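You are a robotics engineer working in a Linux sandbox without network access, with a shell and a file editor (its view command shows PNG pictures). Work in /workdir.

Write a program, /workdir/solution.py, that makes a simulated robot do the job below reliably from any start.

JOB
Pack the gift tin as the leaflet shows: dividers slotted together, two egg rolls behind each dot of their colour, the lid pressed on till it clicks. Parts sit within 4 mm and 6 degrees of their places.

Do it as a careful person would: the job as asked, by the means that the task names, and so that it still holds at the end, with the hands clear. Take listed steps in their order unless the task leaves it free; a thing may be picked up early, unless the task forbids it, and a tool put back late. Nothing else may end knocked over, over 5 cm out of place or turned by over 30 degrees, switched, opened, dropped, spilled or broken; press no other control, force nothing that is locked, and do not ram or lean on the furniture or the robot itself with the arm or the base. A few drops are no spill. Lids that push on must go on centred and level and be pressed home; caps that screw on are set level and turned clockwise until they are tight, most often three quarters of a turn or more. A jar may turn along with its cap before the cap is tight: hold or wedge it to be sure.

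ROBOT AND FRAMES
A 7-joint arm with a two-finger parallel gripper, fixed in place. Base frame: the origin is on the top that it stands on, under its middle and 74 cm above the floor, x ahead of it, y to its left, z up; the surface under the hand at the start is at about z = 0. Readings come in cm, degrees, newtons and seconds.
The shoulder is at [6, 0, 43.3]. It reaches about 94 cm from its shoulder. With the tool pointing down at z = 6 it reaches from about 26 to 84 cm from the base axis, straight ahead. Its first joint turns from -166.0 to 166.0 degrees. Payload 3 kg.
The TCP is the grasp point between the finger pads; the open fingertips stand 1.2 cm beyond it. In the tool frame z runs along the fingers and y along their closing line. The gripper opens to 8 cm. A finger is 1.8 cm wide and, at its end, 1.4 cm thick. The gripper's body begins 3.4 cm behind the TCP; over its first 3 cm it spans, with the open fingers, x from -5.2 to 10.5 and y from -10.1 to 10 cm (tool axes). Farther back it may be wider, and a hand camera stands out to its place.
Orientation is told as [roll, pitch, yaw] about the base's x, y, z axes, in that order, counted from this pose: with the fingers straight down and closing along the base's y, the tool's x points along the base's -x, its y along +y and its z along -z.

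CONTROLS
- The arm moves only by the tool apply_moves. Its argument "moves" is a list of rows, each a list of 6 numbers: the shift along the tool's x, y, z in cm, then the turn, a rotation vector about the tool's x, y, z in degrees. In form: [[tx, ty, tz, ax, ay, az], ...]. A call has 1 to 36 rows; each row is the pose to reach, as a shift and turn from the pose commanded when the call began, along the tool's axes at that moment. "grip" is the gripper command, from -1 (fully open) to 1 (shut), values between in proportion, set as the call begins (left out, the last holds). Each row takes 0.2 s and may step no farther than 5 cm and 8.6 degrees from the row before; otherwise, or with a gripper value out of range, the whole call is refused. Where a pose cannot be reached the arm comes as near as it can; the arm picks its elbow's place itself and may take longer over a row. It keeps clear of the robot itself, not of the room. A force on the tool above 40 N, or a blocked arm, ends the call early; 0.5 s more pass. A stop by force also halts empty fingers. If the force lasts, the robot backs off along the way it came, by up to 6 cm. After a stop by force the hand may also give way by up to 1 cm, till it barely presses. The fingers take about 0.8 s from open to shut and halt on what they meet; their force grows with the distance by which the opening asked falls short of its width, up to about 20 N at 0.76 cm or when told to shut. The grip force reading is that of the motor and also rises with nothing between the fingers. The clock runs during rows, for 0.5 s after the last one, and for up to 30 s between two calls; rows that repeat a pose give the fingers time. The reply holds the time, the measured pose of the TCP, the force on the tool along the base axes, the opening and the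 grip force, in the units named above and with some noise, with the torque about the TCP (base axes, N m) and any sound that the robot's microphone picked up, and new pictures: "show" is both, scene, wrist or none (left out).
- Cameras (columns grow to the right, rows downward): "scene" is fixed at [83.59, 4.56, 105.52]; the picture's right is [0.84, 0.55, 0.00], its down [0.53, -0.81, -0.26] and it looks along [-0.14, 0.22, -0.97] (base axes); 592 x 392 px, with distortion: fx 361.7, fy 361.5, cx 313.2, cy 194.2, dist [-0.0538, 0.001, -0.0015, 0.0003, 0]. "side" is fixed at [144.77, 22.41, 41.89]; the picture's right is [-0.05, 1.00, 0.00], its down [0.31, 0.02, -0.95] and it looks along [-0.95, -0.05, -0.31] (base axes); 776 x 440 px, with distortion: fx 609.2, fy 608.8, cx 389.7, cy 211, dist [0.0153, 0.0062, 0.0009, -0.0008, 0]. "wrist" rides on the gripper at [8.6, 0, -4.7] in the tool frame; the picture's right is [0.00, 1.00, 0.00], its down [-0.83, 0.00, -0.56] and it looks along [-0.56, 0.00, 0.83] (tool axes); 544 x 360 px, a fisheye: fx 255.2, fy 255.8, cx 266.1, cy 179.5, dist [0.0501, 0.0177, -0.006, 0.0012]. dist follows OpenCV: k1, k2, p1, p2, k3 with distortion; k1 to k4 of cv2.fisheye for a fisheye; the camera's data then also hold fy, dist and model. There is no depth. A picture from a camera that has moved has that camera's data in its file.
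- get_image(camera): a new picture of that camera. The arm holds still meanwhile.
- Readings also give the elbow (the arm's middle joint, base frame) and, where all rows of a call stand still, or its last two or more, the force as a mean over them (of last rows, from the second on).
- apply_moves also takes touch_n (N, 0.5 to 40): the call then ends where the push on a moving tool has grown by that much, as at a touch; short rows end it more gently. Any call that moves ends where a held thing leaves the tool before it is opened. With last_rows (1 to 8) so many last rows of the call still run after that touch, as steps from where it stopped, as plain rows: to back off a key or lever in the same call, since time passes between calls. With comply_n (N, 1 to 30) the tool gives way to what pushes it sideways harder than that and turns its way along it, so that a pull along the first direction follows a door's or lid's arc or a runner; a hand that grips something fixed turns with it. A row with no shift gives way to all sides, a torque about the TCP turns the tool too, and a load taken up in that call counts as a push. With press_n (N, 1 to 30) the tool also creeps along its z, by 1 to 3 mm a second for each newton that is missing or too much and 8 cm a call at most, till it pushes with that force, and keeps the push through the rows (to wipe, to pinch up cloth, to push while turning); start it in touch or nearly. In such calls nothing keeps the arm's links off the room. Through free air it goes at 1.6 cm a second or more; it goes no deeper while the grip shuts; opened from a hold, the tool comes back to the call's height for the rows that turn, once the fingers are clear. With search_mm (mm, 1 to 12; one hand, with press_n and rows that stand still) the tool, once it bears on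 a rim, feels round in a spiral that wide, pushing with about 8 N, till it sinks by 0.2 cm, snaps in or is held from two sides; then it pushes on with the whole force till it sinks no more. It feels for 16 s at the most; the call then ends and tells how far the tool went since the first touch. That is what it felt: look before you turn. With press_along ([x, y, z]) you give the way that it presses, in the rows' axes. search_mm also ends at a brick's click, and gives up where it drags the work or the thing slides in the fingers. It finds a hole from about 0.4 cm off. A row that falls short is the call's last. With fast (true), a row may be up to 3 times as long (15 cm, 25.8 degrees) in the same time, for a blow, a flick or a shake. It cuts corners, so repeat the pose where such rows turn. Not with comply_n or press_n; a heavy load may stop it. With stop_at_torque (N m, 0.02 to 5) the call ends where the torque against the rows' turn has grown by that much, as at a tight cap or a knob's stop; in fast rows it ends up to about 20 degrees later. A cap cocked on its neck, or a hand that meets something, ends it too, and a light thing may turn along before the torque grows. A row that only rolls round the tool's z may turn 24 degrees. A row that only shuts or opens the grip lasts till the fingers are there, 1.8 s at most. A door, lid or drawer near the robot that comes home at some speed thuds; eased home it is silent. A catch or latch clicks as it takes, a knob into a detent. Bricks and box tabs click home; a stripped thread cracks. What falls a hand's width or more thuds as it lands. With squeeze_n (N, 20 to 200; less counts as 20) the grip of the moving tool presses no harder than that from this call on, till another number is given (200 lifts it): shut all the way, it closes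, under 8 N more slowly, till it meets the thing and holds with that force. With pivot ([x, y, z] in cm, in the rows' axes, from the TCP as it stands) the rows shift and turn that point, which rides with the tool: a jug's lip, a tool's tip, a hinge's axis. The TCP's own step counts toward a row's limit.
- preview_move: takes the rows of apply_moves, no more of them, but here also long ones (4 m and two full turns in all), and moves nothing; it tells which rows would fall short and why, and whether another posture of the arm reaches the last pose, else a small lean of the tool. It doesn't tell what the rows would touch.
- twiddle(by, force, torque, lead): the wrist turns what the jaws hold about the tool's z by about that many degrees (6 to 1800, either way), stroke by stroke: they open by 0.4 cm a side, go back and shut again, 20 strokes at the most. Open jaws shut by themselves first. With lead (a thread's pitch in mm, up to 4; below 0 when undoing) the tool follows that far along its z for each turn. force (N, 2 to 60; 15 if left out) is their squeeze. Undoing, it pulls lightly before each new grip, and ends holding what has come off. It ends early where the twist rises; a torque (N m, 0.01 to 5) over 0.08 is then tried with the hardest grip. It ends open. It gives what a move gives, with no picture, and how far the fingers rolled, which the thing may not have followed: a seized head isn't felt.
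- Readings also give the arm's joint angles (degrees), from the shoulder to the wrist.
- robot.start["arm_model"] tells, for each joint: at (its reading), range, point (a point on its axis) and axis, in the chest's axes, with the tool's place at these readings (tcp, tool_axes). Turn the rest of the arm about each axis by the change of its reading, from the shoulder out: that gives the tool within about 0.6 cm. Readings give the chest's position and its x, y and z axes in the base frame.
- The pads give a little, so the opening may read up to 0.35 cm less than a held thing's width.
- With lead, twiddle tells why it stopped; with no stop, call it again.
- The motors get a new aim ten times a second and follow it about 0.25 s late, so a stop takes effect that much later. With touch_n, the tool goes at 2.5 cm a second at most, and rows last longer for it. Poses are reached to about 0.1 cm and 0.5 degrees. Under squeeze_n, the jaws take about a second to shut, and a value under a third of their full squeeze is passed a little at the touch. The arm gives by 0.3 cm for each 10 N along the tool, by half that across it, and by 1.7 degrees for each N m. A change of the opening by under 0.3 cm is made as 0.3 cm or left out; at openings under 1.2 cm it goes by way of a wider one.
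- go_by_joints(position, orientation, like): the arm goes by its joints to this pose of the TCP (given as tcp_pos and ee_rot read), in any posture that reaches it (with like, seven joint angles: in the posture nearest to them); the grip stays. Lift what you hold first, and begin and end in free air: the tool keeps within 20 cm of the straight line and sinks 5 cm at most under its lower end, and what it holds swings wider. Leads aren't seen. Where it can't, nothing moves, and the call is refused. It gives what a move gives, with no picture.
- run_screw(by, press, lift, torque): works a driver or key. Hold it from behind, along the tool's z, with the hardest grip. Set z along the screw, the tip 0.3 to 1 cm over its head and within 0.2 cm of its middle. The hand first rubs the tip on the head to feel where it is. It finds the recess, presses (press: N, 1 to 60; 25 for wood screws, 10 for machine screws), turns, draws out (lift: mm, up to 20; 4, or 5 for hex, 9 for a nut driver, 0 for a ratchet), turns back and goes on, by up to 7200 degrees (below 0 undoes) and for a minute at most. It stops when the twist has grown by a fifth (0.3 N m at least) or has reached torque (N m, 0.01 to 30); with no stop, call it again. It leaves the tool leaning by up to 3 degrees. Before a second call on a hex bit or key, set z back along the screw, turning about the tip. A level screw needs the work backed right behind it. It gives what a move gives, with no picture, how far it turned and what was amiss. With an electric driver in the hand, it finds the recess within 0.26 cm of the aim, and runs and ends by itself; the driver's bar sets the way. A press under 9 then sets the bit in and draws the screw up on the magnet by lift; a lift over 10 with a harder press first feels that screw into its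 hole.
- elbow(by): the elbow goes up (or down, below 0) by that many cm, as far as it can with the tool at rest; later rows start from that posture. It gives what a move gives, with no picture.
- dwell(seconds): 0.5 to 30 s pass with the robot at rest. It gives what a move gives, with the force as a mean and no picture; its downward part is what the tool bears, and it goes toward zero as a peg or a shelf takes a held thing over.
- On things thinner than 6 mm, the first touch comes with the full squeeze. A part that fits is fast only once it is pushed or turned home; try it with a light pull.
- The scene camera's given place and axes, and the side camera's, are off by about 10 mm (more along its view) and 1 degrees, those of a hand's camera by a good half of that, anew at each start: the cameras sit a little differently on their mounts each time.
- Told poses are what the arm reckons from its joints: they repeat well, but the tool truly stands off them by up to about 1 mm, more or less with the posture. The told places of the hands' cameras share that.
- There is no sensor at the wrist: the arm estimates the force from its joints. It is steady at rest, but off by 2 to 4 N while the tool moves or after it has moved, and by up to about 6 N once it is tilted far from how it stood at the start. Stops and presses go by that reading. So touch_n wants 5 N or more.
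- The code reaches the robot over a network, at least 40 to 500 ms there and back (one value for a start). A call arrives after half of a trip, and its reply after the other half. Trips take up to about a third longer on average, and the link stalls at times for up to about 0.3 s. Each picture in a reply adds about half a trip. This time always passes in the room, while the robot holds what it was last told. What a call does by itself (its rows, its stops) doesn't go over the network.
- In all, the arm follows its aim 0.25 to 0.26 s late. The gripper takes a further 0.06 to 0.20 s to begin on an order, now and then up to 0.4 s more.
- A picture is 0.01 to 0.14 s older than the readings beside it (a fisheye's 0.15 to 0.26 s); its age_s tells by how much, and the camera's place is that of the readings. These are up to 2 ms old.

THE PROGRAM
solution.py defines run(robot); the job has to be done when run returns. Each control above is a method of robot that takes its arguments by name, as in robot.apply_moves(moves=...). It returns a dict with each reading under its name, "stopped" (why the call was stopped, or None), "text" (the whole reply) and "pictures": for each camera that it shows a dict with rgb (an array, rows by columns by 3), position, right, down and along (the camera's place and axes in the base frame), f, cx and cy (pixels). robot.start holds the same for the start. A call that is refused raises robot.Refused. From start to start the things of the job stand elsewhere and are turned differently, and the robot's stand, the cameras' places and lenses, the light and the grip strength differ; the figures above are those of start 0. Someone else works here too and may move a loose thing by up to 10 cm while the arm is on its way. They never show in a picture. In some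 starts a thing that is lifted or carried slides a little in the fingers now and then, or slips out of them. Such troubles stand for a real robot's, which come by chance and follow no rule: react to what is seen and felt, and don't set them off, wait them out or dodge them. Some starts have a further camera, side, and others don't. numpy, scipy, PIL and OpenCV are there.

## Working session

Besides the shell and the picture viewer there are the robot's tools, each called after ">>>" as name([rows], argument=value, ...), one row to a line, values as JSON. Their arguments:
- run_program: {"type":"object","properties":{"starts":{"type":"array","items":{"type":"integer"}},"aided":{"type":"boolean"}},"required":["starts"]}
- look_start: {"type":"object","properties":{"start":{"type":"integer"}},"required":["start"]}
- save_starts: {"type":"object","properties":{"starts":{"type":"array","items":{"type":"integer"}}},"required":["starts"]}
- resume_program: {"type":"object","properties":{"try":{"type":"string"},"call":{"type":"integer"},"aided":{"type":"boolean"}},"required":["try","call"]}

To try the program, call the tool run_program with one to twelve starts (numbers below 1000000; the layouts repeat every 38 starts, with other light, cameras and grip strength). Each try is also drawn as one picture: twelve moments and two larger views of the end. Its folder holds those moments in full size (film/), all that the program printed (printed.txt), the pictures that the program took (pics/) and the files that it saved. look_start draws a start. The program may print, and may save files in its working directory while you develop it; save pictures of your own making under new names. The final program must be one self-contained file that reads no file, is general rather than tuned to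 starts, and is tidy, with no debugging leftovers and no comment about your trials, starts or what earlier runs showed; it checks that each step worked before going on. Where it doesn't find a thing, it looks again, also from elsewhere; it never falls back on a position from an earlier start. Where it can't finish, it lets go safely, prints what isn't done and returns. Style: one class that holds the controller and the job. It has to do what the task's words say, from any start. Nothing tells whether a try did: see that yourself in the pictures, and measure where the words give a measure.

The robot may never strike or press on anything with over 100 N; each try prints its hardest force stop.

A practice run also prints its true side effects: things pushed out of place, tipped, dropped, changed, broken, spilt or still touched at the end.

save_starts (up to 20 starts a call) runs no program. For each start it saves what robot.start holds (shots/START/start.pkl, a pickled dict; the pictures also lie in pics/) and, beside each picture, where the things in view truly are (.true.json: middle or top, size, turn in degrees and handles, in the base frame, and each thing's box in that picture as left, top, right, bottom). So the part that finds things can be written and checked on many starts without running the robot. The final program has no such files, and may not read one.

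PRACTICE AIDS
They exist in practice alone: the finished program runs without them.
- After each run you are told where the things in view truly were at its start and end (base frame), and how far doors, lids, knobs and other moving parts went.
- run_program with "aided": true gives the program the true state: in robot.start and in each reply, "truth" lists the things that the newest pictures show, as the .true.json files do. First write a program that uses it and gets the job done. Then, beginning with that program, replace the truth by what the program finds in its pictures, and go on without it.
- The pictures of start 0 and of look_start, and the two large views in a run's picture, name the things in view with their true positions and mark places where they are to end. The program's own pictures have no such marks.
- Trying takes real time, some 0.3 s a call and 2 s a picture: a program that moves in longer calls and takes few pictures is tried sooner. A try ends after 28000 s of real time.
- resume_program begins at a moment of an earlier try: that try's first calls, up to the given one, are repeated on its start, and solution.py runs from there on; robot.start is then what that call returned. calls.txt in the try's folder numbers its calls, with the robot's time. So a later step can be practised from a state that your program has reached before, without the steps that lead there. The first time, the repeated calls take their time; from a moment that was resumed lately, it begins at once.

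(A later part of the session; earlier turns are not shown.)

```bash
        kind=part['kind']; costs,grasps=zip(*j.grasps(kind)); source,lift=j.where(part),CARRY_HEIGHT-1.5-part['at'][2,3]; j.opening=JAWS[kind][0]
        for k,q in j.ways([source@G for G in grasps],[lift]*len(grasps),costs,j.opening):
            if next(j.ways_in(kind,grasps[k],seat),None) and (n:=go(q)): break
        else: out.append(kind+':FAIL'); part.update(on='tin',at=seat); continue
        G=grasps[k]; gap=hand_gaps([source@G],HAND_BALLS,j.obstacles())[0]; st=max(strain(q),strain(postures(source@G)).min())
        at=inv(G)
        if kind=='roll': at=at@flat(0,0,heading(G@pose(turn=(0,180,0))))
        part.update(on='hand',at=at); j.opening=JAWS[kind][1]
        for S,q in j.ways_in(kind,inv(at),seat):
            if (m:=go(q)): break
        else: out.append(kind+':NOPUT'); part.update(on='tin',at=seat); continue
        part.update(on='tin',at=S); tilt=np.degrees(np.arcsin(G[2,0]))
        if abs(tilt)>1 or gap<1 or st>1.5 or n+m>2 or strain(q)>1.5 or kind=='lid': out.append('%s t%.0f g%.1f s%.1f/%.1f n%d%d'%(kind[0]+kind[1],tilt,gap,st,strain(q),n,m)+(' x%.0f z%.1f r%.0f'%(G[0,3],G[2,3],np.degrees(np.arcsin(G[2,1]))) if kind=='lid' else ''))
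    print(s,'%.0fs'%(time.time()-t),' | '.join(out),flush=True)
if __name__=='__main__':
    for s in range(int(sys.argv[1]),38,2): sim(s)
E
export OMP_NUM_THREADS=1 OPENBLAS_NUM_THREADS=1; python dev/t9.py 0 > dev/o0.txt & python dev/t9.py 1 > dev/o1.txt; wait; sort -n dev/o0.txt dev/o1.txt
```

```text
1103 solution.py
0 3s lo t10 g2.6 s0.7/0.0 n11 | sh t30 g1.8 s0.4/0.1 n11 | sh t36 g1.6 s0.3/0.1 n11 | sh t42 g1.4 s0.2/0.1 n11 | sh t42 g1.4 s0.3/0.1 n12 | ro t12 g2.7 s0.4/0.1 n12 | ro t22 g2.2 s0.3/0.1 n12 | ro t22 g1.9 s0.6/0.1 n12 | ro t38 g1.4 s2.3/0.1 n12 | ro t12 g2.8 s0.3/0.0 n11 | li t-0 g2.0 s0.4/0.0 n12 x0 z2.9 r0
1 4s lo t10 g2.6 s1.5/0.1 n11 | sh t36 g1.6 s0.7/0.1 n11 | sh t48 g1.2 s0.6/0.2 n11 | sh t22 g1.0 s3.3/0.1 n11 | sh t-10 g1.5 s4.7/0.1 n11 | ro t12 g2.6 s0.6/0.2 n11 | ro t12 g2.7 s0.8/0.1 n11 | li t-0 g2.0 s0.2/0.1 n11 x2 z2.9 r0
2 4s lo t10 g2.6 s1.6/0.1 n11 | sh t36 g1.6 s0.6/0.1 n11 | sh t36 g1.2 s1.0/0.1 n11 | sh t30 g1.0 s2.0/0.1 n11 | sh t-10 g1.9 s5.2/0.2 n12 | ro t12 g2.7 s0.3/0.2 n11 | ro t12 g2.8 s0.3/0.1 n11 | ro t22 g1.9 s0.4/0.1 n12 | li t-0 g2.0 s0.3/0.1 n11 x0 z2.9 r0
3 4s lo t10 g2.6 s0.6/0.0 n11 | sh t22 g2.1 s0.5/0.1 n11 | sh t30 g1.8 s0.4/0.1 n11 | sh t36 g1.6 s0.3/0.1 n11 | sh t42 g1.4 s0.3/0.1 n11 | ro t12 g2.7 s0.3/0.1 n12 | ro t22 g1.8 s1.0/0.1 n12 | ro t22 g2.3 s0.6/0.1 n12 | ro t38 g1.4 s2.3/0.1 n12 | ro t12 g2.8 s0.4/0.0 n11 | li t-0 g1.9 s0.1/0.0 n11 x0 z2.9 r0
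4 4s ro t22 g1.7 s1.3/0.0 n11 | ro t22 g2.7 s0.5/0.0 n12 | ro t30 g1.5 s0.7/0.0 n11 | ro t22 g2.7 s0.4/0.1 n11 | ro t30 g1.9 s0.6/0.1 n11 | ro t22 g2.3 s0.4/0.1 n11 | ro t38 g1.7 s0.4/0.0 n11 | ro t12 g2.8 s0.7/0.4 n11 | ro t38 g1.5 s0.3/0.1 n12 | ro t22 g2.7 s0.5/0.2 n11 | li t-0 g2.0 s0.1/0.4 n11 x0 z2.9 r0
5 4s lo t18 g2.1 s1.7/0.0 n11 | sh t12 g2.5 s2.2/0.2 n11 | sh t48 g1.2 s1.3/0.2 n11 | sh t65 g1.0 s1.2/0.2 n12 | sh t65 g0.7 s1.8/0.2 n12 | ro t12 g2.7 s0.3/0.1 n11 | li t-0 g2.0 s0.3/0.1 n11 x0 z2.9 r0
6 4s lo t10 g2.6 s0.5/0.0 n11 | sh t12 g2.5 s0.6/0.1 n11 | sh t22 g2.1 s0.6/0.1 n11 | sh t36 g1.6 s0.5/0.1 n11 | sh t22 g1.1 s1.6/0.1 n11 | ro t-0 g2.9 s0.1/0.1 n12 | ro t12 g2.7 s0.3/0.1 n12 | ro t22 g1.8 s0.9/0.1 n12 | ro t22 g2.3 s0.5/0.1 n12 | ro t38 g1.4 s2.1/0.1 n12 | ro t12 g2.8 s0.4/0.0 n11 | li t-0 g2.0 s0.1/0.0 n11 x0 z2.9 r0
7 4s sh t12 g2.5 s0.6/0.0 n11 | sh t30 g1.8 s0.4/0.1 n11 | sh t36 g1.6 s0.4/0.1 n12 | ro t-0 g2.9 s0.1/0.1 n12 | ro t12 g2.7 s0.4/0.1 n12 | ro t12 g2.6 s0.4/0.1 n11 | ro t22 g1.9 s0.7/0.2 n12 | li t-0 g1.7 s0.1/0.0 n11 x0 z2.9 r0
8 4s lo t18 g2.1 s1.9/0.0 n11 | sh t48 g1.2 s0.6/0.2 n11 | sh t48 g1.2 s0.8/0.2 n11 | sh t65 g0.9 s0.4/0.2 n12 | sh t-10 g1.5 s5.4/0.1 n12 | ro t22 g1.8 s0.5/0.1 n12 | ro t12 g2.6 s0.3/0.1 n11 | ro t22 g2.5 s0.7/0.1 n11 | ro t12 g2.8 s0.3/0.1 n11 | li t-0 g2.0 s0.2/0.1 n11 x0 z2.9 r0
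9 6s lo t18 g2.1 s1.1/0.0 n11 | sh t22 g2.1 s1.1/0.1 n11 | sh t48 g1.2 s0.8/0.1 n11 | sh t48 g1.2 s1.2/0.1 n11 | sh t12 g1.8 s3.9/0.0 n11 | ro t12 g2.7 s0.3/0.1 n12 | ro t12 g2.6 s0.3/0.1 n11 | ro t22 g1.9 s0.4/0.2 n12 | li t-0 g2.0 s0.2/0.0 n11 x0 z2.9 r0
10 4s lo t18 g2.1 s0.5/0.0 n11 | sh t12 g2.5 s1.9/0.0 n11 | sh t48 g1.2 s1.4/0.2 n12 | ro t-0 g2.9 s0.1/0.1 n12 | ro t30 g1.2 s0.7/0.1 n12 | ro t22 g2.5 s0.4/0.1 n12 | ro t38 g1.4 s1.4/0.1 n12 | ro t12 g2.8 s0.4/0.1 n11 | li t-0 g2.0 s0.1/0.1 n11 x0 z2.9 r0
11 5s ro t22 g1.7 s0.9/0.0 n12 | ro t22 g2.2 s0.8/0.0 n12 | ro t46 g0.7 s1.8/0.0 n11 | ro t12 g2.8 s0.5/0.1 n11 | ro t22 g2.4 s0.4/0.1 n11 | ro t38 g2.2 s0.4/0.0 n11 | ro t38 g1.4 s0.6/0.0 n11 | ro t38 g2.6 s0.6/0.0 n11 | ro t46 g1.4 s0.5/0.0 n11 | ro t22 g2.7 s0.4/0.2 n11 | li t-0 g1.4 s0.1/0.1 n11 x-4 z2.9 r0
12 4s lo t18 g2.1 s1.4/0.0 n11 | sh t42 g1.4 s0.6/0.2 n11 | sh t48 g1.2 s0.7/0.2 n11 | sh t30 g1.2 s2.8/0.1 n11 | sh t-10 g1.5 s5.1/0.1 n12 | ro t12 g2.7 s0.2/0.2 n11 | ro t30 g1.2 s0.7/0.1 n12 | ro t22 g2.5 s0.5/0.1 n11 | ro t38 g1.4 s1.5/0.0 n12 | ro t12 g2.8 s0.4/0.1 n11 | li t-0 g2.0 s0.2/0.1 n12 x0 z2.9 r0
13 5s ro t22 g1.7 s0.7/0.0 n11 | ro t22 g2.2 s0.4/0.0 n12 | ro t30 g1.5 s1.3/0.0 n11 | ro t12 g2.8 s0.4/0.1 n11 | ro t22 g2.2 s0.4/0.0 n11 | ro t22 g2.2 s0.5/0.1 n11 | ro t38 g1.7 s0.4/0.0 n11 | ro t22 g2.7 s0.6/0.1 n11 | ro t38 g2.5 s0.5/0.0 n11 | ro t12 g2.8 s0.6/0.3 n11 | li t-0 g2.0 s0.2/0.2 n11 x0 z2.9 r0
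14 4s sh t12 g2.5 s0.6/0.0 n11 | sh t30 g1.8 s0.4/0.1 n11 | sh t36 g1.6 s0.4/0.1 n12 | ro t12 g2.7 s0.7/0.1 n12 | ro t12 g2.6 s0.2/0.1 n11 | ro t22 g2.5 s0.5/0.2 n11 | li t-0 g0.8 s0.1/0.1 n11 x0 z3.6 r0
15 4s ro t22 g1.7 s0.9/0.0 n11 | ro t22 g2.2 s0.4/0.0 n12 | ro t38 g1.4 s0.6/0.0 n11 | ro t12 g2.8 s0.5/0.1 n11 | ro t30 g2.3 s0.3/0.0 n11 | ro t22 g2.7 s0.5/0.1 n11 | ro t38 g1.7 s0.3/0.0 n11 | ro t22 g2.7 s0.5/0.1 n11 | ro t38 g1.7 s0.4/0.0 n11 | ro t22 g2.7 s0.3/0.2 n11 | li t-0 g2.0 s0.1/0.2 n12 x0 z2.9 r0
16 4s ro t30 g1.2 s0.5/0.0 n12 | ro t30 g1.8 s0.4/0.0 n12 | ro t46 g0.7 s1.9/0.0 n11 | ro t12 g2.8 s0.5/0.1 n11 | ro t22 g2.4 s0.5/0.1 n11 | ro t38 g1.4 s0.4/0.1 n12 | ro t38 g1.4 s0.7/0.0 n11 | ro t38 g2.6 s0.6/0.0 n11 | ro t46 g1.4 s0.5/0.0 n11 | ro t22 g2.7 s0.5/0.2 n11 | li t-0 g2.0 s0.2/0.2 n11 x0 z2.9 r0
17 4s lo t18 g2.1 s0.4/0.0 n11 | sh t12 g2.5 s0.7/0.1 n11 | sh t30 g1.8 s0.6/0.1 n11 | sh t42 g1.4 s0.5/0.1 n11 | sh t22 g1.0 s2.3/0.1 n11 | ro t12 g2.8 s0.3/0.1 n11 | ro t30 g1.2 s0.7/0.1 n12 | ro t22 g2.5 s0.5/0.1 n11 | ro t38 g1.4 s1.5/0.1 n12 | ro t12 g2.8 s0.4/0.1 n12 | li t-0 g2.0 s0.1/0.1 n11 x0 z2.9 r0
18 4s ro t22 g1.8 s0.6/0.1 n12 | ro t12 g2.7 s0.4/0.0 n11 | ro t30 g2.0 s0.6/0.2 n12 | ro t12 g2.8 s0.2/0.0 n11 | li t-0 g2.0 s0.0/0.0 n12 x0 z2.9 r0
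19 4s sh t-0 g2.8 s0.1/1.6 n11 | sh t-0 g2.8 s0.2/2.4 n11 | ro t22 g1.7 s0.8/0.1 n11 | ro t12 g2.6 s0.7/0.3 n12 | ro t22 g1.7 s1.2/0.2 n12 | ro t22 g2.4 s0.4/0.2 n11 | ro t22 g2.5 s0.5/0.4 n11 | ro t30 g1.3 s0.5/0.2 n11 | ro t22 g2.7 s0.5/0.6 n11 | ro t38 g2.6 s0.3/0.2 n11 | ro t12 g2.8 s0.5/1.5 n11 | li t-0 g2.0 s0.0/1.2 n12 x0 z2.9 r0
20 4s ro t22 g1.7 s0.4/0.0 n12 | ro t12 g2.8 s0.4/0.1 n12 | ro t22 g2.1 s0.6/0.0 n11 | ro t12 g2.6 s0.6/0.1 n11 | ro t12 g2.8 s0.4/0.1 n12 | ro t22 g2.1 s0.5/0.1 n11 | ro t12 g2.8 s0.4/0.2 n11 | ro t22 g2.7 s0.6/0.2 n11 | ro t-0 g2.9 s0.7/1.6 n12 | li t-0 g2.0 s0.1/0.2 n12 x0 z2.9 r0
21 4s lo t18 g2.1 s1.7/0.0 n11 | sh t48 g1.2 s0.8/0.2 n11 | sh t48 g1.2 s1.2/0.2 n11 | sh t55 g1.1 s1.3/0.2 n11 | sh t22 g1.0 s5.0/0.1 n12 | ro t22 g1.9 s0.4/0.1 n12 | ro t22 g2.3 s0.3/0.1 n11 | li t-0 g2.0 s1.1/0.1 n12 x0 z2.9 r0
22 5s ro t30 g1.2 s1.0/0.1 n12 | ro t22 g2.3 s0.4/0.1 n11 | ro t22 g1.9 s0.4/0.2 n11 | ro t30 g2.6 s0.4/0.1 n11 | ro t30 g2.6 s0.4/0.1 n11 | ro t-0 g2.9 s0.5/1.6 n11 | li t-0 g2.0 s0.0/0.5 n12 x0 z2.9 r0
23 6s lo t18 g2.1 s1.7/0.0 n11 | sh t48 g1.2 s0.4/0.2 n11 | sh t48 g1.2 s0.5/0.2 n11 | sh t48 g1.2 s0.5/0.2 n12 | sh t36 g1.2 s1.5/0.1 n11 | ro t22 g1.8 s0.3/0.1 n12 | ro t22 g2.3 s0.5/0.1 n11 | li t-0 g2.0 s0.5/0.1 n11 x0 z2.9 r0
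24 6s lo t18 g2.1 s1.8/0.0 n11 | sh t48 g1.2 s0.6/0.2 n11 | sh t48 g1.2 s0.9/0.2 n11 | sh t-10 g1.5 s4.7/0.2 n12 | sh t12 g1.4 s5.2/0.1 n11 | ro t12 g2.7 s0.3/0.2 n11 | ro t12 g2.6 s0.3/0.1 n11 | li t-0 g2.0 s0.5/0.1 n12 x0 z2.9 r0
25 6s lo t18 g2.1 s0.9/0.0 n11 | sh t36 g1.4 s0.5/0.1 n11 | sh t42 g1.4 s0.5/0.2 n11 | sh t22 g1.0 s2.5/0.1 n11 | sh t30 g1.0 s2.4/0.1 n11 | ro t12 g2.6 s0.4/0.2 n11 | ro t22 g2.5 s0.3/0.1 n11 | li t-0 g1.9 s0.1/0.1 n11 x0 z2.9 r0
26 6s lo t10 g2.6 s0.4/0.0 n11 | sh t12 g2.5 s0.8/0.0 n11 | sh t36 g1.6 s0.6/0.1 n11 | sh t22 g1.0 s1.8/0.1 n11 | ro t12 g2.6 s0.5/0.1 n12 | ro t22 g2.3 s0.3/0.2 n11 | li t-0 g1.0 s0.2/0.0 n11 x0 z2.9 r0
27 7s lo t-0 g2.8 s0.4/4.8 n11 | sh t-0 g2.8 s0.3/3.6 n11 | sh t-0 g2.8 s0.6/4.8 n11 | sh t-10 g2.6 s0.9/3.7 n13 | sh t42 g1.4 s0.6/0.5 n21 | ro t22 g1.8 s0.7/0.7 n12 | ro t12 g2.7 s0.3/2.0 n11 | ro t-0 g2.9 s0.3/3.5 n11 | ro t30 g1.8 s0.4/0.7 n11 | ro t30 g1.8 s0.9/0.7 n11 | ro t-0 g2.9 s0.4/5.2 n12 | ro t12 g2.7 s0.6/2.9 n11 | ro t-0 g2.9 s0.2/5.5 n11 | ro t-0 g2.9 s0.6/5.2 n11 | ro t22 g2.6 s0.3/2.6 n11 | li t-0 g2.0 s0.2/3.4 n11 x0 z2.9 r0
28 5s lo t18 g2.1 s0.7/0.1 n11 | sh t30 g1.4 s0.6/0.1 n11 | sh t30 g1.3 s0.9/0.1 n11 | sh t22 g1.0 s2.1/0.1 n11 | sh t30 g1.4 s2.0/0.1 n11 | ro t12 g2.7 s0.2/0.2 n11 | ro t12 g2.8 s0.3/0.2 n11 | ro t22 g2.6 s0.4/0.1 n11 | li t-0 g2.0 s0.2/0.1 n11 x0 z2.9 r0
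29 6s lo t18 g2.1 s3.3/0.1 n11 | sh t48 g1.2 s1.0/0.2 n11 | sh t55 g1.1 s1.1/0.2 n11 | sh t65 g1.0 s0.9/0.2 n12 | sh t65 g0.9 s1.2/0.2 n12 | ro t30 g1.2 s0.5/0.1 n12 | ro t12 g2.6 s0.3/0.2 n11 | ro t30 g1.9 s0.6/0.1 n11 | ro t12 g2.8 s0.3/0.1 n11 | li t-0 g2.0 s0.7/0.1 n11 x0 z2.9 r0
30 3s lo t18 g2.1 s2.6/0.0 n11 | sh t48 g1.2 s0.8/0.2 n11 | sh t48 g1.2 s1.2/0.2 n11 | sh t-10 g1.5 s5.1/0.2 n12 | sh t12 g1.8 s6.0/0.1 n11 | ro t12 g2.8 s0.3/0.1 n11 | li t-0 g1.6 s0.9/0.2 n12 x-2 z2.9 r0
31 6s lo t18 g2.1 s2.0/0.0 n11 | sh t48 g1.2 s0.5/0.2 n11 | sh t48 g1.2 s0.6/0.2 n12 | sh t65 g0.5 s0.2/0.8 n13 | sh t36 g1.1 s2.1/0.1 n11 | ro t22 g1.8 s0.4/0.1 n12 | ro t12 g2.8 s0.5/0.1 n11 | ro t30 g1.9 s0.7/0.1 n12 | li t-0 g1.9 s0.4/0.1 n11 x0 z2.9 r0
32 3s lo t10 g2.6 s0.5/0.0 n11 | sh t12 g2.5 s0.6/0.1 n11 | sh t30 g1.8 s0.5/0.1 n11 | sh t42 g1.4 s0.4/0.1 n11 | sh t22 g1.0 s1.8/0.1 n11 | ro t30 g1.2 s0.7/0.1 n12 | ro t22 g2.5 s0.3/0.1 n11 | ro t38 g1.5 s1.1/0.1 n12 | ro t12 g2.8 s0.4/0.0 n11 | li t-0 g2.0 s0.1/0.0 n11 x0 z2.9 r0
33 6s lo t18 g2.1 s0.6/0.0 n11 | sh t12 g2.5 s0.7/0.1 n11 | sh t30 g1.8 s0.7/0.1 n11 | sh t42 g1.2 s0.7/0.1 n11 | sh t22 g1.0 s3.2/0.1 n11 | ro t-0 g2.9 s0.1/0.1 n12 | li t-0 g2.0 s0.3/0.0 n11 x0 z2.9 r0
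34 4s lo t18 g2.1 s1.2/0.0 n11 | sh t42 g1.4 s0.5/0.2 n11 | sh t48 g1.2 s0.5/0.2 n11 | sh t48 g1.2 s0.7/0.2 n11 | sh t48 g1.2 s0.9/0.2 n12 | li t-0 g2.0 s0.9/0.1 n11 x0 z2.9 r0
35 4s ro t22 g1.7 s1.9/0.0 n11 | ro t38 g1.4 s0.3/0.0 n12 | ro t38 g1.4 s1.5/0.0 n11 | ro t22 g2.7 s0.5/0.0 n11 | ro t38 g2.1 s0.3/0.0 n11 | ro t38 g1.4 s0.4/0.0 n11 | ro t46 g1.1 s0.5/0.0 n11 | ro t38 g2.6 s0.4/0.0 n11 | ro t46 g2.0 s0.6/0.0 n11 | ro t30 g2.6 s0.4/0.1 n11 | li t-0 g2.0 s0.0/0.2 n12 x0 z2.9 r0
36 4s ro t22 g1.7 s0.8/0.1 n12 | ro t22 g2.2 s0.5/0.1 n12 | ro t30 g1.5 s1.7/0.0 n11 | ro t12 g2.8 s0.4/0.1 n11 | ro t22 g2.7 s0.4/0.0 n11 | ro t30 g1.8 s0.5/0.0 n11 | ro t38 g1.7 s0.5/0.0 n11 | ro t30 g2.7 s0.5/0.0 n11 | ro t38 g2.6 s0.5/0.0 n11 | ro t12 g2.8 s0.7/0.3 n11 | li t12 g1.2 s0.1/0.1 n11 x-4 z2.9 r0
37 4s lo t10 g2.6 s0.7/0.1 n11 | sh t22 g2.1 s0.6/0.1 n11 | sh t30 g1.8 s0.6/0.1 n11 | sh t22 g1.0 s1.5/0.1 n11 | sh t30 g1.1 s1.3/0.1 n11 | ro t30 g1.2 s1.7/0.0 n12 | ro t12 g2.8 s0.5/0.1 n11 | ro t30 g2.0 s0.8/0.1 n11 | ro t22 g2.6 s0.3/0.1 n11 | li t-0 g1.0 s0.3/0.1 n11 x0 z3.6 r0
```

```bash
cd /workdir; ls; ls dev runs; wc -l dev/p*.py; cat dev/build.sh; cat dev/p1_vision.py
```

```text
ba.py
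dev
geo.py
kin.py
lg.py
meas.py
mont.py
pics
runs
sh.py
shots
solution.py
start0
tru.py
v
xlib.py
dev:
build.sh
cal0.py
dbg.py
dims.py
lay0.pkl
lay1.pkl
layouts.py
o0.txt
o1.txt
p1_vision.py
p2_arm.py
p3_job.py
scan0.pkl
scan1.pkl
t1.py
t2.py
t3.py
t4.py
t5.py
t6.py
t7.py
t8.py
t9.py
util.py
verb.py

runs:
003_start4
004_start0
005_start0
006_start0
  378 dev/p1_vision.py
  109 dev/p2_arm.py
  549 dev/p3_job.py
 1036 total
#!/bin/bash
cd /workdir
if [ "$1" = final ]; then cat dev/p[0-9]_*.py > solution.py; else cat dev/p[0-9]_*.py dev/dbg.py > solution.py; [ -n "$1" ] && cat "$1" >> solution.py; fi
python -c "import ast;ast.parse(open('solution.py').read())" && wc -l solution.py
"""Packs the egg roll gift tin: long divider, short dividers, rolls by flavour, lid.

Lengths are in cm and angles in degrees. A pose is a 4 x 4 matrix. A part's frame lies at the
middle of its foot, with z up and y along the line on which the fingers close on it.
"""
import itertools

import cv2
import numpy as np
from numpy.linalg import inv, norm
from scipy.optimize import linear_sum_assignment
from scipy.spatial.transform import Rotation

# ---------------------------------------------------------------- poses


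def pose(shift=(0, 0, 0), turn=(0, 0, 0)):
    """The pose with this shift and this rotation vector."""
    T = np.eye(4)
    T[:3, :3] = Rotation.from_rotvec(np.array(turn, float), degrees=True).as_matrix()
    T[:3, 3] = shift
    return T


def flat(x, y, yaw, z=0.0):
    return pose((x, y, z), (0, 0, yaw))


def raised(T, by):
    return pose((0, 0, by)) @ T


def downward(point, yaw, tilt=0, roll=0):
    """A tool pose with the fingers down; tilt lifts the camera's side, roll one end of the hand."""
    return pose(point, (0, 0, yaw)) @ pose(turn=(roll, 0, 0)) @ pose(turn=(0, 180 + tilt, 0))


def six(T):
    """Shift and rotation vector of a pose."""
    return np.r_[T[:3, 3], Rotation.from_matrix(T[:3, :3]).as_rotvec(degrees=True)]


def carry(T, points):
    return np.asarray(points, float) @ T[:3, :3].T + T[:3, 3]


def heading(T):
    return np.degrees(np.arctan2(T[1, 0], T[0, 0]))


def unit(v):
    return v / (norm(v, axis=-1, keepdims=True) + 1e-12)


def frame(x, y, z, origin):
    """The pose whose axes are nearest to these three."""
    u, _, v = np.linalg.svd(np.array([x, y, z], float).T)
    T = pose(origin)
    T[:3, :3] = u @ v
    return T


# ---------------------------------------------------------------- the things

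TABLE, PAPER, UNKNOWN = (112, 132, 150), (172, 175, 175), (np.nan,) * 3
WOOD, WOOD_SIDE = (138, 100, 62), (105, 75, 48)
WALNUT, WALNUT_SIDE = (66, 43, 35), (50, 33, 28)
CARD, CARD_EDGE = (150, 150, 143), (190, 190, 185)
GREEN, GREEN_SIDE, NECK = (38, 82, 52), (28, 62, 44), (100, 112, 98)
GOLD, GOLD_DARK, SHINE = (135, 124, 88), (80, 70, 38), (150, 150, 130)
FLAVOURS = {"plain": (160, 120, 58), "cocoa": (62, 38, 30), "green tea": (88, 112, 42),
            "strawberry": (158, 96, 110), "black sesame": (74, 72, 74)}

FLOOR, NECK_FOOT, RIM, PITCH = 1.5, 6.27, 7.7, 2.64
HEIGHT = {"long": 7.7, "short": 7.7, "roll": 8.5, "lid": 4.35}
HALF = {"long": (6.5, 0.1), "short": (2.44, 0.1), "roll": (1.0, 1.0), "lid": (6.94, 2.87)}
RACK_SLOTS = [flat(0, 8.5, 0, 1.2)] + [flat(x, 0, 90, 1.2) for x in (-6.3, -2.1, 2.1, 6.3)]
HOLES = [flat(4.6 * k, y, 0, 0.8) for y in (-2.7, 2.7) for k in range(-2, 3)]
DOTS = np.array([(k * 2.65, -2.72, 4.85) for k in range(-2, 3)])
LEAFLET_FACE = pose(turn=(61, 0, 0))


def solid(outline, sweep, cap, side=None):
    """A convex outline swept along a vector: its faces, their colours and its edges."""
    a, sweep = np.array(outline, float), np.array(sweep, float)
    b = np.roll(a, -1, 0)
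    middle = a.mean(0) + sweep / 2
    end = np.cross(a[1] - a[0], a[2] - a[1])
    normals = unit(np.vstack([np.cross(b - a, sweep), end, end]))
    on = np.vstack([a, a[0], a[0] + sweep])
    normals *= np.sign(((on - middle) * normals).sum(1))[:, None]
    return dict(normals=normals, offsets=(on * normals).sum(1), middle=middle,
                radius=norm(np.vstack([a, a + sweep]) - middle, axis=1).max(),
                colours=np.array([side or cap] * len(a) + [cap] * 2, float),
                edges=np.stack([np.vstack([a, a + sweep, a]), np.vstack([b, b + sweep, a + sweep])], 1))


def limits(*ranges):
    """Ranges as sorted pairs; a single number stands for that much to either side."""
    return np.array([sorted(r) if np.ndim(r) else (-r, r) for r in ranges], float)


def box(x, y, z, top, side=None, corner=0.0):
    (x0, x1), (y0, y1), (z0, z1) = limits(x, y, z)
    c = corner
    ring = [(x0 + c, y0), (x1 - c, y0), (x1, y0 + c), (x1, y1 - c),
            (x1 - c, y1), (x0 + c, y1), (x0, y1 - c), (x0, y0 + c)][::1 if c else 2]
    return solid([(u, v, z0) for u, v in ring], (0, 0, z1 - z0), top, side)


def disc(middle, radius, sweep, cap, side=None):
    """A cylinder along y or z."""
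    t = np.arange(14) * np.pi / 7
    ring = np.outer(np.cos(t), (1, 0, 0)) + np.outer(np.sin(t), (0, 0, 1) if sweep[1] else (0, 1, 0))
    return solid(middle + 1.017 * radius * ring, sweep, cap, side)


def placed(T, solids):
    out = []
    for s in solids:
        normals = s["normals"] @ T[:3, :3].T
        out.append(dict(s, normals=normals, offsets=s["offsets"] + normals @ T[:3, 3],
                        middle=carry(T, s["middle"]), edges=carry(T, s["edges"])))
    return out


def part_model(kind, flavour=None):
    (x, y), h = HALF[kind], HEIGHT[kind]
    if kind == "roll":
        colour = np.array(FLAVOURS.get(flavour, (95, 80, 60)))
        return [disc((0, 0, 0), 0.98, (0, 0, h), tuple(colour), tuple(0.85 * colour)),
                disc((0, 0, h), 0.48, (0, 0, 0.01), tuple(0.3 * colour))]
    if kind == "lid":
        solids = [box(x, y, (0, h), GREEN, corner=0.34)]
        for s in (-1, 1):
            solids += [box(5.9, (s * 2.06, s * 2.18), (h, h + 0.01), GOLD),
                       box((s * 6.07, s * 6.19), 1.9, (h, h + 0.01), GOLD)]
        return solids
    c = 0.35
    ring = [(c - x, 0), (x - c, 0), (x, c), (x, h - c), (x - c, h), (c - x, h), (-x, h - c), (-x, c)]
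    return [solid([(u, -y, z) for u, z in ring], (0, 2 * y, 0), CARD, CARD_EDGE)]


def tin_model():
    solids = [box(10.3, 4.14, (0, 1.15), WOOD, WOOD_SIDE), box(6.56, 2.52, (1.15, FLOOR), GOLD)]
    for s in (-1, 1):
        solids += [box((s * 6.9, s * 8.2), 4.18, (1.15, 3.93), WOOD, WOOD_SIDE),
                   box(6.9, (s * 2.85, s * 4.18), (1.15, 2.33), WOOD, WOOD_SIDE),
                   box(6.56, (s * 2.52, s * 2.54), (FLOOR, RIM), SHINE, GOLD_DARK),
                   box((s * 6.56, s * 6.58), 2.52, (FLOOR, RIM), SHINE, GOLD_DARK)]
        for z, colour in (((1.15, NECK_FOOT), GREEN_SIDE), ((NECK_FOOT, RIM), NECK)):
            solids += [box(6.76, (s * 2.54, s * 2.72), z, SHINE, colour),
                       box((s * 6.58, s * 6.76), 2.72, z, SHINE, colour)]
    return solids


def dots_model(flavours):
    return [disc(middle, radius, (0, -depth, 0), colour) for middle, flavour in zip(DOTS, flavours)
            for radius, depth, colour in ((0.9, 0.01, SHINE), (0.78, 0.02, FLAVOURS[flavour]))]


def rack_model():
    solids = [box(7.96, (-3.46, 10.4), (0, 1.2), WALNUT, WALNUT_SIDE)]
    for k, slot in enumerate(RACK_SLOTS):
        solids += placed(slot, [box(2.3 if k else 5.2, 1.0, (0, 2.2), WALNUT, WALNUT_SIDE)])
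    return solids


def block_model():
    return [box(11.98, 5.29, (0, 4.0), WOOD, WOOD_SIDE)] + [
        disc(hole[:3, 3] + (0, 0, 3.2), 1.2, (0, 0, 0.01), WALNUT) for hole in HOLES]


def leaflet_model():
    """The printed face, in a frame at the middle of its foot; it leans back toward +y."""
    solids = [box(21, (0, 30.4), (-0.1, 0), PAPER), box((5.9, 19.7), (1.8, 7.6), (0, 0.02), GREEN_SIDE)]
    for x, y in (((-6.7, 1.7), (2.0, 8.3)), ((-18, -12.5), (4, 7)), ((-19.3, -11.5), (19.7, 24))):
        solids.append(box(x, y, (0, 0.02), GREEN_SIDE))
    for x, y in itertools.product((-15.5, -5.3, 4.8, 15), (10.8, 19.6)):
        solids.append(box((x - 3, x + 3), (y, y + 3.2), (0, 0.01), NECK))
    return placed(LEAFLET_FACE, solids)


def finger_model(opening):
    """What the fingers hide from the hand camera, in the tool frame."""
    y = opening / 2
    return [box(1.2, (s * near, s * far), z, UNKNOWN) for s in (-1, 1)
            for near, far, z in ((y + 0.15, y + 1.8, (-1.2, 1.5)), (y + 0.6, y + 3.0, (-4, -0.6)))]


def cast(solids, eye, rays):
    """Colour and distance of what each unit ray from the eye meets first."""
    depth = np.full(len(rays), np.inf)
    colour = np.tile(np.array(TABLE, float), (len(rays), 1))
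    for s in solids:
        to = s["middle"] - eye
        spare = to @ to - s["radius"] ** 2
        near = np.flatnonzero(rays @ to > (np.sqrt(spare) if spare > 0 else -np.inf))
        slope = s["normals"] @ rays[near].T + 1e-12
        reach = (s["offsets"] - s["normals"] @ eye)[:, None] / slope
        enter = np.where(slope < 0, reach, -np.inf)
        first = enter.max(0)
        hit = (first > 0) & (first < depth[near]) & (first < np.where(slope > 0, reach, np.inf).min(0))
        depth[near[hit]] = first[hit]
        colour[near[hit]] = s["colours"][enter[:, hit].argmax(0)]
    return colour, depth


# ---------------------------------------------------------------- pictures

MOUNT = frame((0, 1, 0), (-0.8269, 0, -0.5624), (-0.5624, 0, 0.8269), (8.58, 0, -4.72))
OPPONENT = np.array([[0.3, 0.3, 0.3], [0.71, 0, -0.71], [-0.41, 0.82, -0.41]]).T


def project(view, points, camera=None):
    """Pixels of points of the base frame; far outside the picture for those that the lens misses."""
    T = view["camera"] if camera is None else camera
    x, y, z = np.moveaxis((points - T[:3, 3]) @ T[:3, :3], -1, 0)
    k = view["dist"]
    r = np.hypot(x, y) + 1e-9
    angle = np.arctan2(r, z)
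    if view["model"] == "fisheye":
        s = angle * np.polyval([k[3], k[2], k[1], k[0], 1], angle ** 2) / r
        u, v = x * s, y * s
    else:
        a, b = x / np.maximum(z, r / 2), y / np.maximum(z, r / 2)
        r2 = a * a + b * b
        s = np.polyval([k[4], k[1], k[0], 1], r2)
        u = a * s + 2 * k[2] * a * b + k[3] * (r2 + 2 * a * a)
        v = b * s + 2 * k[3] * a * b + k[2] * (r2 + 2 * b * b)
    pixels = np.stack([view["f"] * u + view["cx"], view["fy"] * v + view["cy"]], -1)
    return np.where((angle < 1.05)[..., None], pixels, -1e4)


def sample(view, points):
    """Colours seen at an array of rows of points; NaN outside the picture."""
    return cv2.remap(view["rgb"], project(view, points).astype(np.float32), None, cv2.INTER_LINEAR,
                     borderMode=cv2.BORDER_CONSTANT, borderValue=UNKNOWN)


def tones(rgb):
    """Brightness, warmth and greenness, in a form in which a change of light is a mere offset."""
    return (np.log(np.asarray(rgb) + 12.0) @ (OPPONENT * (0.7, 1.0, 1.5))).astype(np.float32)


def name_flavours(colours):
    """The flavours that fit these colours best, each used equally often, and the worst misfit."""
    names = list(FLAVOURS) * (len(colours) // len(FLAVOURS))
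    seen, known = tones(colours), tones([FLAVOURS[name] for name in names])
    misfit = norm((seen - seen.mean(0))[:, None] - (known - known.mean(0)), axis=2)
    rows, columns = linear_sum_assignment(misfit ** 2)
    return [names[k] for k in columns], misfit[rows, columns].max()


def search(view, solids, middle, span, yaws, cell=0.5, z=3.0):
    """The likeness (1 at best) and the likeliest pose of a thing standing within span of middle."""
    eye, centre = view["camera"][:3, 3], np.array([middle[0], middle[1], z])
    best = (-1.0, flat(*middle, 0))

    def grid(n, step):
        u, v = np.meshgrid(np.arange(-n, n + 1) * step, np.arange(-n, n + 1) * step)
        return centre + np.stack([u, v, 0 * u], -1)

    if np.isnan(sample(view, grid(1, span))).all():
        return best
    corners = np.vstack([s["edges"][:, 0] for s in solids])
    sights = [carry(flat(*middle, yaw), corners) - eye for yaw in yaws]
    shadows = [(eye + p * (z - eye[2]) / np.minimum(p[:, 2:], -3) - centre)[:, :2] for p in sights]
    half, slide = int(min(np.abs(shadows).max(), 45) / cell + 5), int(span / cell + 1)
    seen = tones(sample(view, grid(half + slide, cell)))
    known = np.isfinite(seen[..., 0]).astype(np.float32)
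    seen = cv2.GaussianBlur(np.nan_to_num(seen - np.nanmean(seen, (0, 1))), (0, 0), 0.8) * known[..., None]
    layers = [known, (seen ** 2).sum(2), *cv2.split(seen)]
    rays = unit(grid(half, cell) - eye)
    for yaw, shadow in zip(yaws, shadows):
        mask = np.zeros(rays.shape[:2], np.uint8)
        cv2.fillConvexPoly(mask, cv2.convexHull(np.rint(shadow / cell + half).astype(np.int32)), 1)
        mask = cv2.dilate(mask, cv2.getStructuringElement(cv2.MORPH_ELLIPSE, (7, 7))) > 0
        back = inv(flat(*middle, yaw))
        drawn = np.tile(np.array(TABLE, float), mask.shape + (1,))
        drawn[mask] = cast(solids, carry(back, eye), rays[mask] @ back[:3, :3].T)[0]
        drawn = cv2.GaussianBlur(tones(drawn), (0, 0), 0.8)
        drawn = (drawn - drawn[mask].mean(0)) * mask[..., None]
        count, power, *sums = [cv2.matchTemplate(a, mask.astype(np.float32), cv2.TM_CCORR) for a in layers]
        spread = np.maximum(power - sum(a * a for a in sums) / np.maximum(count, 1), 0)
        likeness = 2 * cv2.matchTemplate(seen, drawn, cv2.TM_CCORR) / (spread + (drawn ** 2).sum() + 1e-6)
        row, column = np.unravel_index(likeness.argmax(), likeness.shape)
        if likeness[row, column] > best[0]:
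            x, y = centre[:2] + (np.array([column, row]) - slide) * cell
            best = (float(likeness[row, column]), flat(x, y, yaw))
    return best


def scan(view, solids, tiles, span, cell, z):
    """The likeliest poses of a thing, best first; tiles pair a place with the yaws to try round it."""
    rough = [search(view, solids, middle, span, yaws, 1.7 * cell, z) for middle, yaws in tiles]
    rough = [T for likeness, T in sorted(rough, key=lambda found: -found[0])[:7] if likeness > 0.2]
    fine = [search(view, solids, T[:2, 3], 8 * cell, heading(T) + np.arange(-12, 13, 4), cell, z) for T in rough]
    return sorted(fine, key=lambda found: -found[0])


def match_edges(view, solids, T, reach, others=()):
    """Points on a thing's visible edges, the pixels where the picture shows them (up to reach
    pixels off), the edges' normals there and how far each match can be trusted."""
    eye, f = view["camera"][:3, 3], view["f"]
    edges = np.vstack([s["edges"] for s in solids])
    along = edges[:, 1] - edges[:, 0]
    counts = np.ceil(norm(along, axis=1) / norm(carry(T, edges.mean(1)) - eye, axis=1) * f / 5 - 0.2).astype(int)
    which = np.repeat(np.arange(len(edges)), counts)
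    share = (np.arange(len(which)) - np.repeat(np.cumsum(counts) - counts, counts) + 0.5) / counts[which]
    points = edges[which, 0] + along[which] * share[:, None]
    sight = carry(T, points) - eye
    scene = placed(T, solids) + list(others)
    clear = cast(scene, eye, unit(sight))[1] > norm(sight, axis=1) - 0.05
    points, sight = points[clear], unit(sight[clear])
    across = unit(np.cross(sight, along[which[clear]] @ T[:3, :3].T)) / f

    steps = np.arange(-2.75, 3, 0.5)
    rays = unit(sight[:, None] + across[:, None] * steps[:, None]).reshape(-1, 3)
    drawn = np.diff(cast(scene, eye, rays)[0].reshape(-1, len(steps), 3) @ OPPONENT, axis=1)
    useful = (norm(drawn[:, len(steps) // 2 - 1], axis=1) > 16) & np.isfinite(drawn).all((1, 2))
    points, sight, across, drawn = [a[useful] for a in (points, sight, across, drawn)]
    if len(points) == 0:
        return points, points[:, :2], points[:, :2], points[:, 0]
    taps = np.arange(len(steps) + 3)
    drawn = np.einsum("ij,njc->nic", np.exp(-0.5 * ((taps[:, None] - taps[2:-2]) / 1.6) ** 2), drawn)
    drawn /= norm(drawn, axis=(1, 2), keepdims=True)

    slide, tangent = int(2 * reach) + 1, np.cross(across, sight)
    steps = (np.arange(len(taps) + 2 * slide + 1) - len(taps) / 2 - slide) / 2
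    line = eye + sight[:, None] + across[:, None] * steps[:, None]
    seen = sum(sample(view, line + k * tangent[:, None]) for k in (-1.5, 0, 1.5)) / 3
    inside = np.isfinite(seen).all((1, 2))
    seen = np.lib.stride_tricks.sliding_window_view(np.diff(np.nan_to_num(seen) @ OPPONENT, axis=1), len(taps), 1)
    product = np.einsum("nsci,nic->ns", seen, drawn)
    likeness = product / (norm(seen, axis=(2, 3)) + 2.5)
    shifts = np.arange(-slide, slide + 1) / 2
    peak = (product[:, 1:-1] >= product[:, :-2]) & (product[:, 1:-1] >= product[:, 2:])
    merit = peak * (likeness * np.exp(-0.25 * (shifts / reach) ** 2))[:, 1:-1]
    k, n = merit.argmax(1) + 1, np.arange(len(points))
    a, b, c = product[n, k - 1], product[n, k], product[n, k + 1]
    shift = shifts[k] + 0.5 * np.clip((a - c) / (2 * (a - 2 * b + c) - 1e-9), -0.5, 0.5)
    trust = np.clip((likeness[n, k] - 0.4) / 0.35, 0, 1) * (merit.max(1) > 0)
    pixels = project(view, eye + sight + across * shift[:, None])
    normals = unit((project(view, eye + sight + tangent) - project(view, eye + sight))[:, ::-1] * (1, -1))
    return points[inside], pixels[inside], normals[inside], trust[inside]


def misses(view, match, T, camera=None):
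    """By how many pixels the matched edges lie off, with the thing at pose T."""
    points, pixels, normals, _ = match
    return ((project(view, carry(T, points), camera) - pixels) * normals).sum(1)


def solve(residuals, trust, doubt, x, scale):
    """Robust least squares; doubt tells how far each unknown may be expected to lie from zero."""
    for _ in range(6):
        r = residuals(x)
        J = np.stack([(residuals(x + 1e-3 * e) - r) / 1e-3 for e in np.eye(len(x))], 1)
        w = 0.25 * trust / (1 + (r / scale) ** 2) ** 2
        x = x - np.linalg.solve(J.T @ (J * w[:, None]) + np.diag(1 / doubt ** 2), J.T @ (r * w) + x / doubt ** 2)
    return x


def fit(view, solids, guess, doubt, reaches=(6, 3, 1.5), others=()):
    """The pose near guess that lays a thing's edges on the picture's, and the share that agree."""
    def moved(v):
        return guess @ pose(v[:3], v[3:])

    x = np.zeros(6)
    for reach in reaches:
        match = match_edges(view, solids, moved(x), reach, others)
        if len(match[0]) < 12:
            return guess, 0.0
        x = solve(lambda v: misses(view, match, moved(v)), match[3], np.array(doubt, float), x, 0.6 * reach)
    return moved(x), float(np.mean((match[3] > 0.3) & (np.abs(misses(view, match, moved(x))) < 1.0)))
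```

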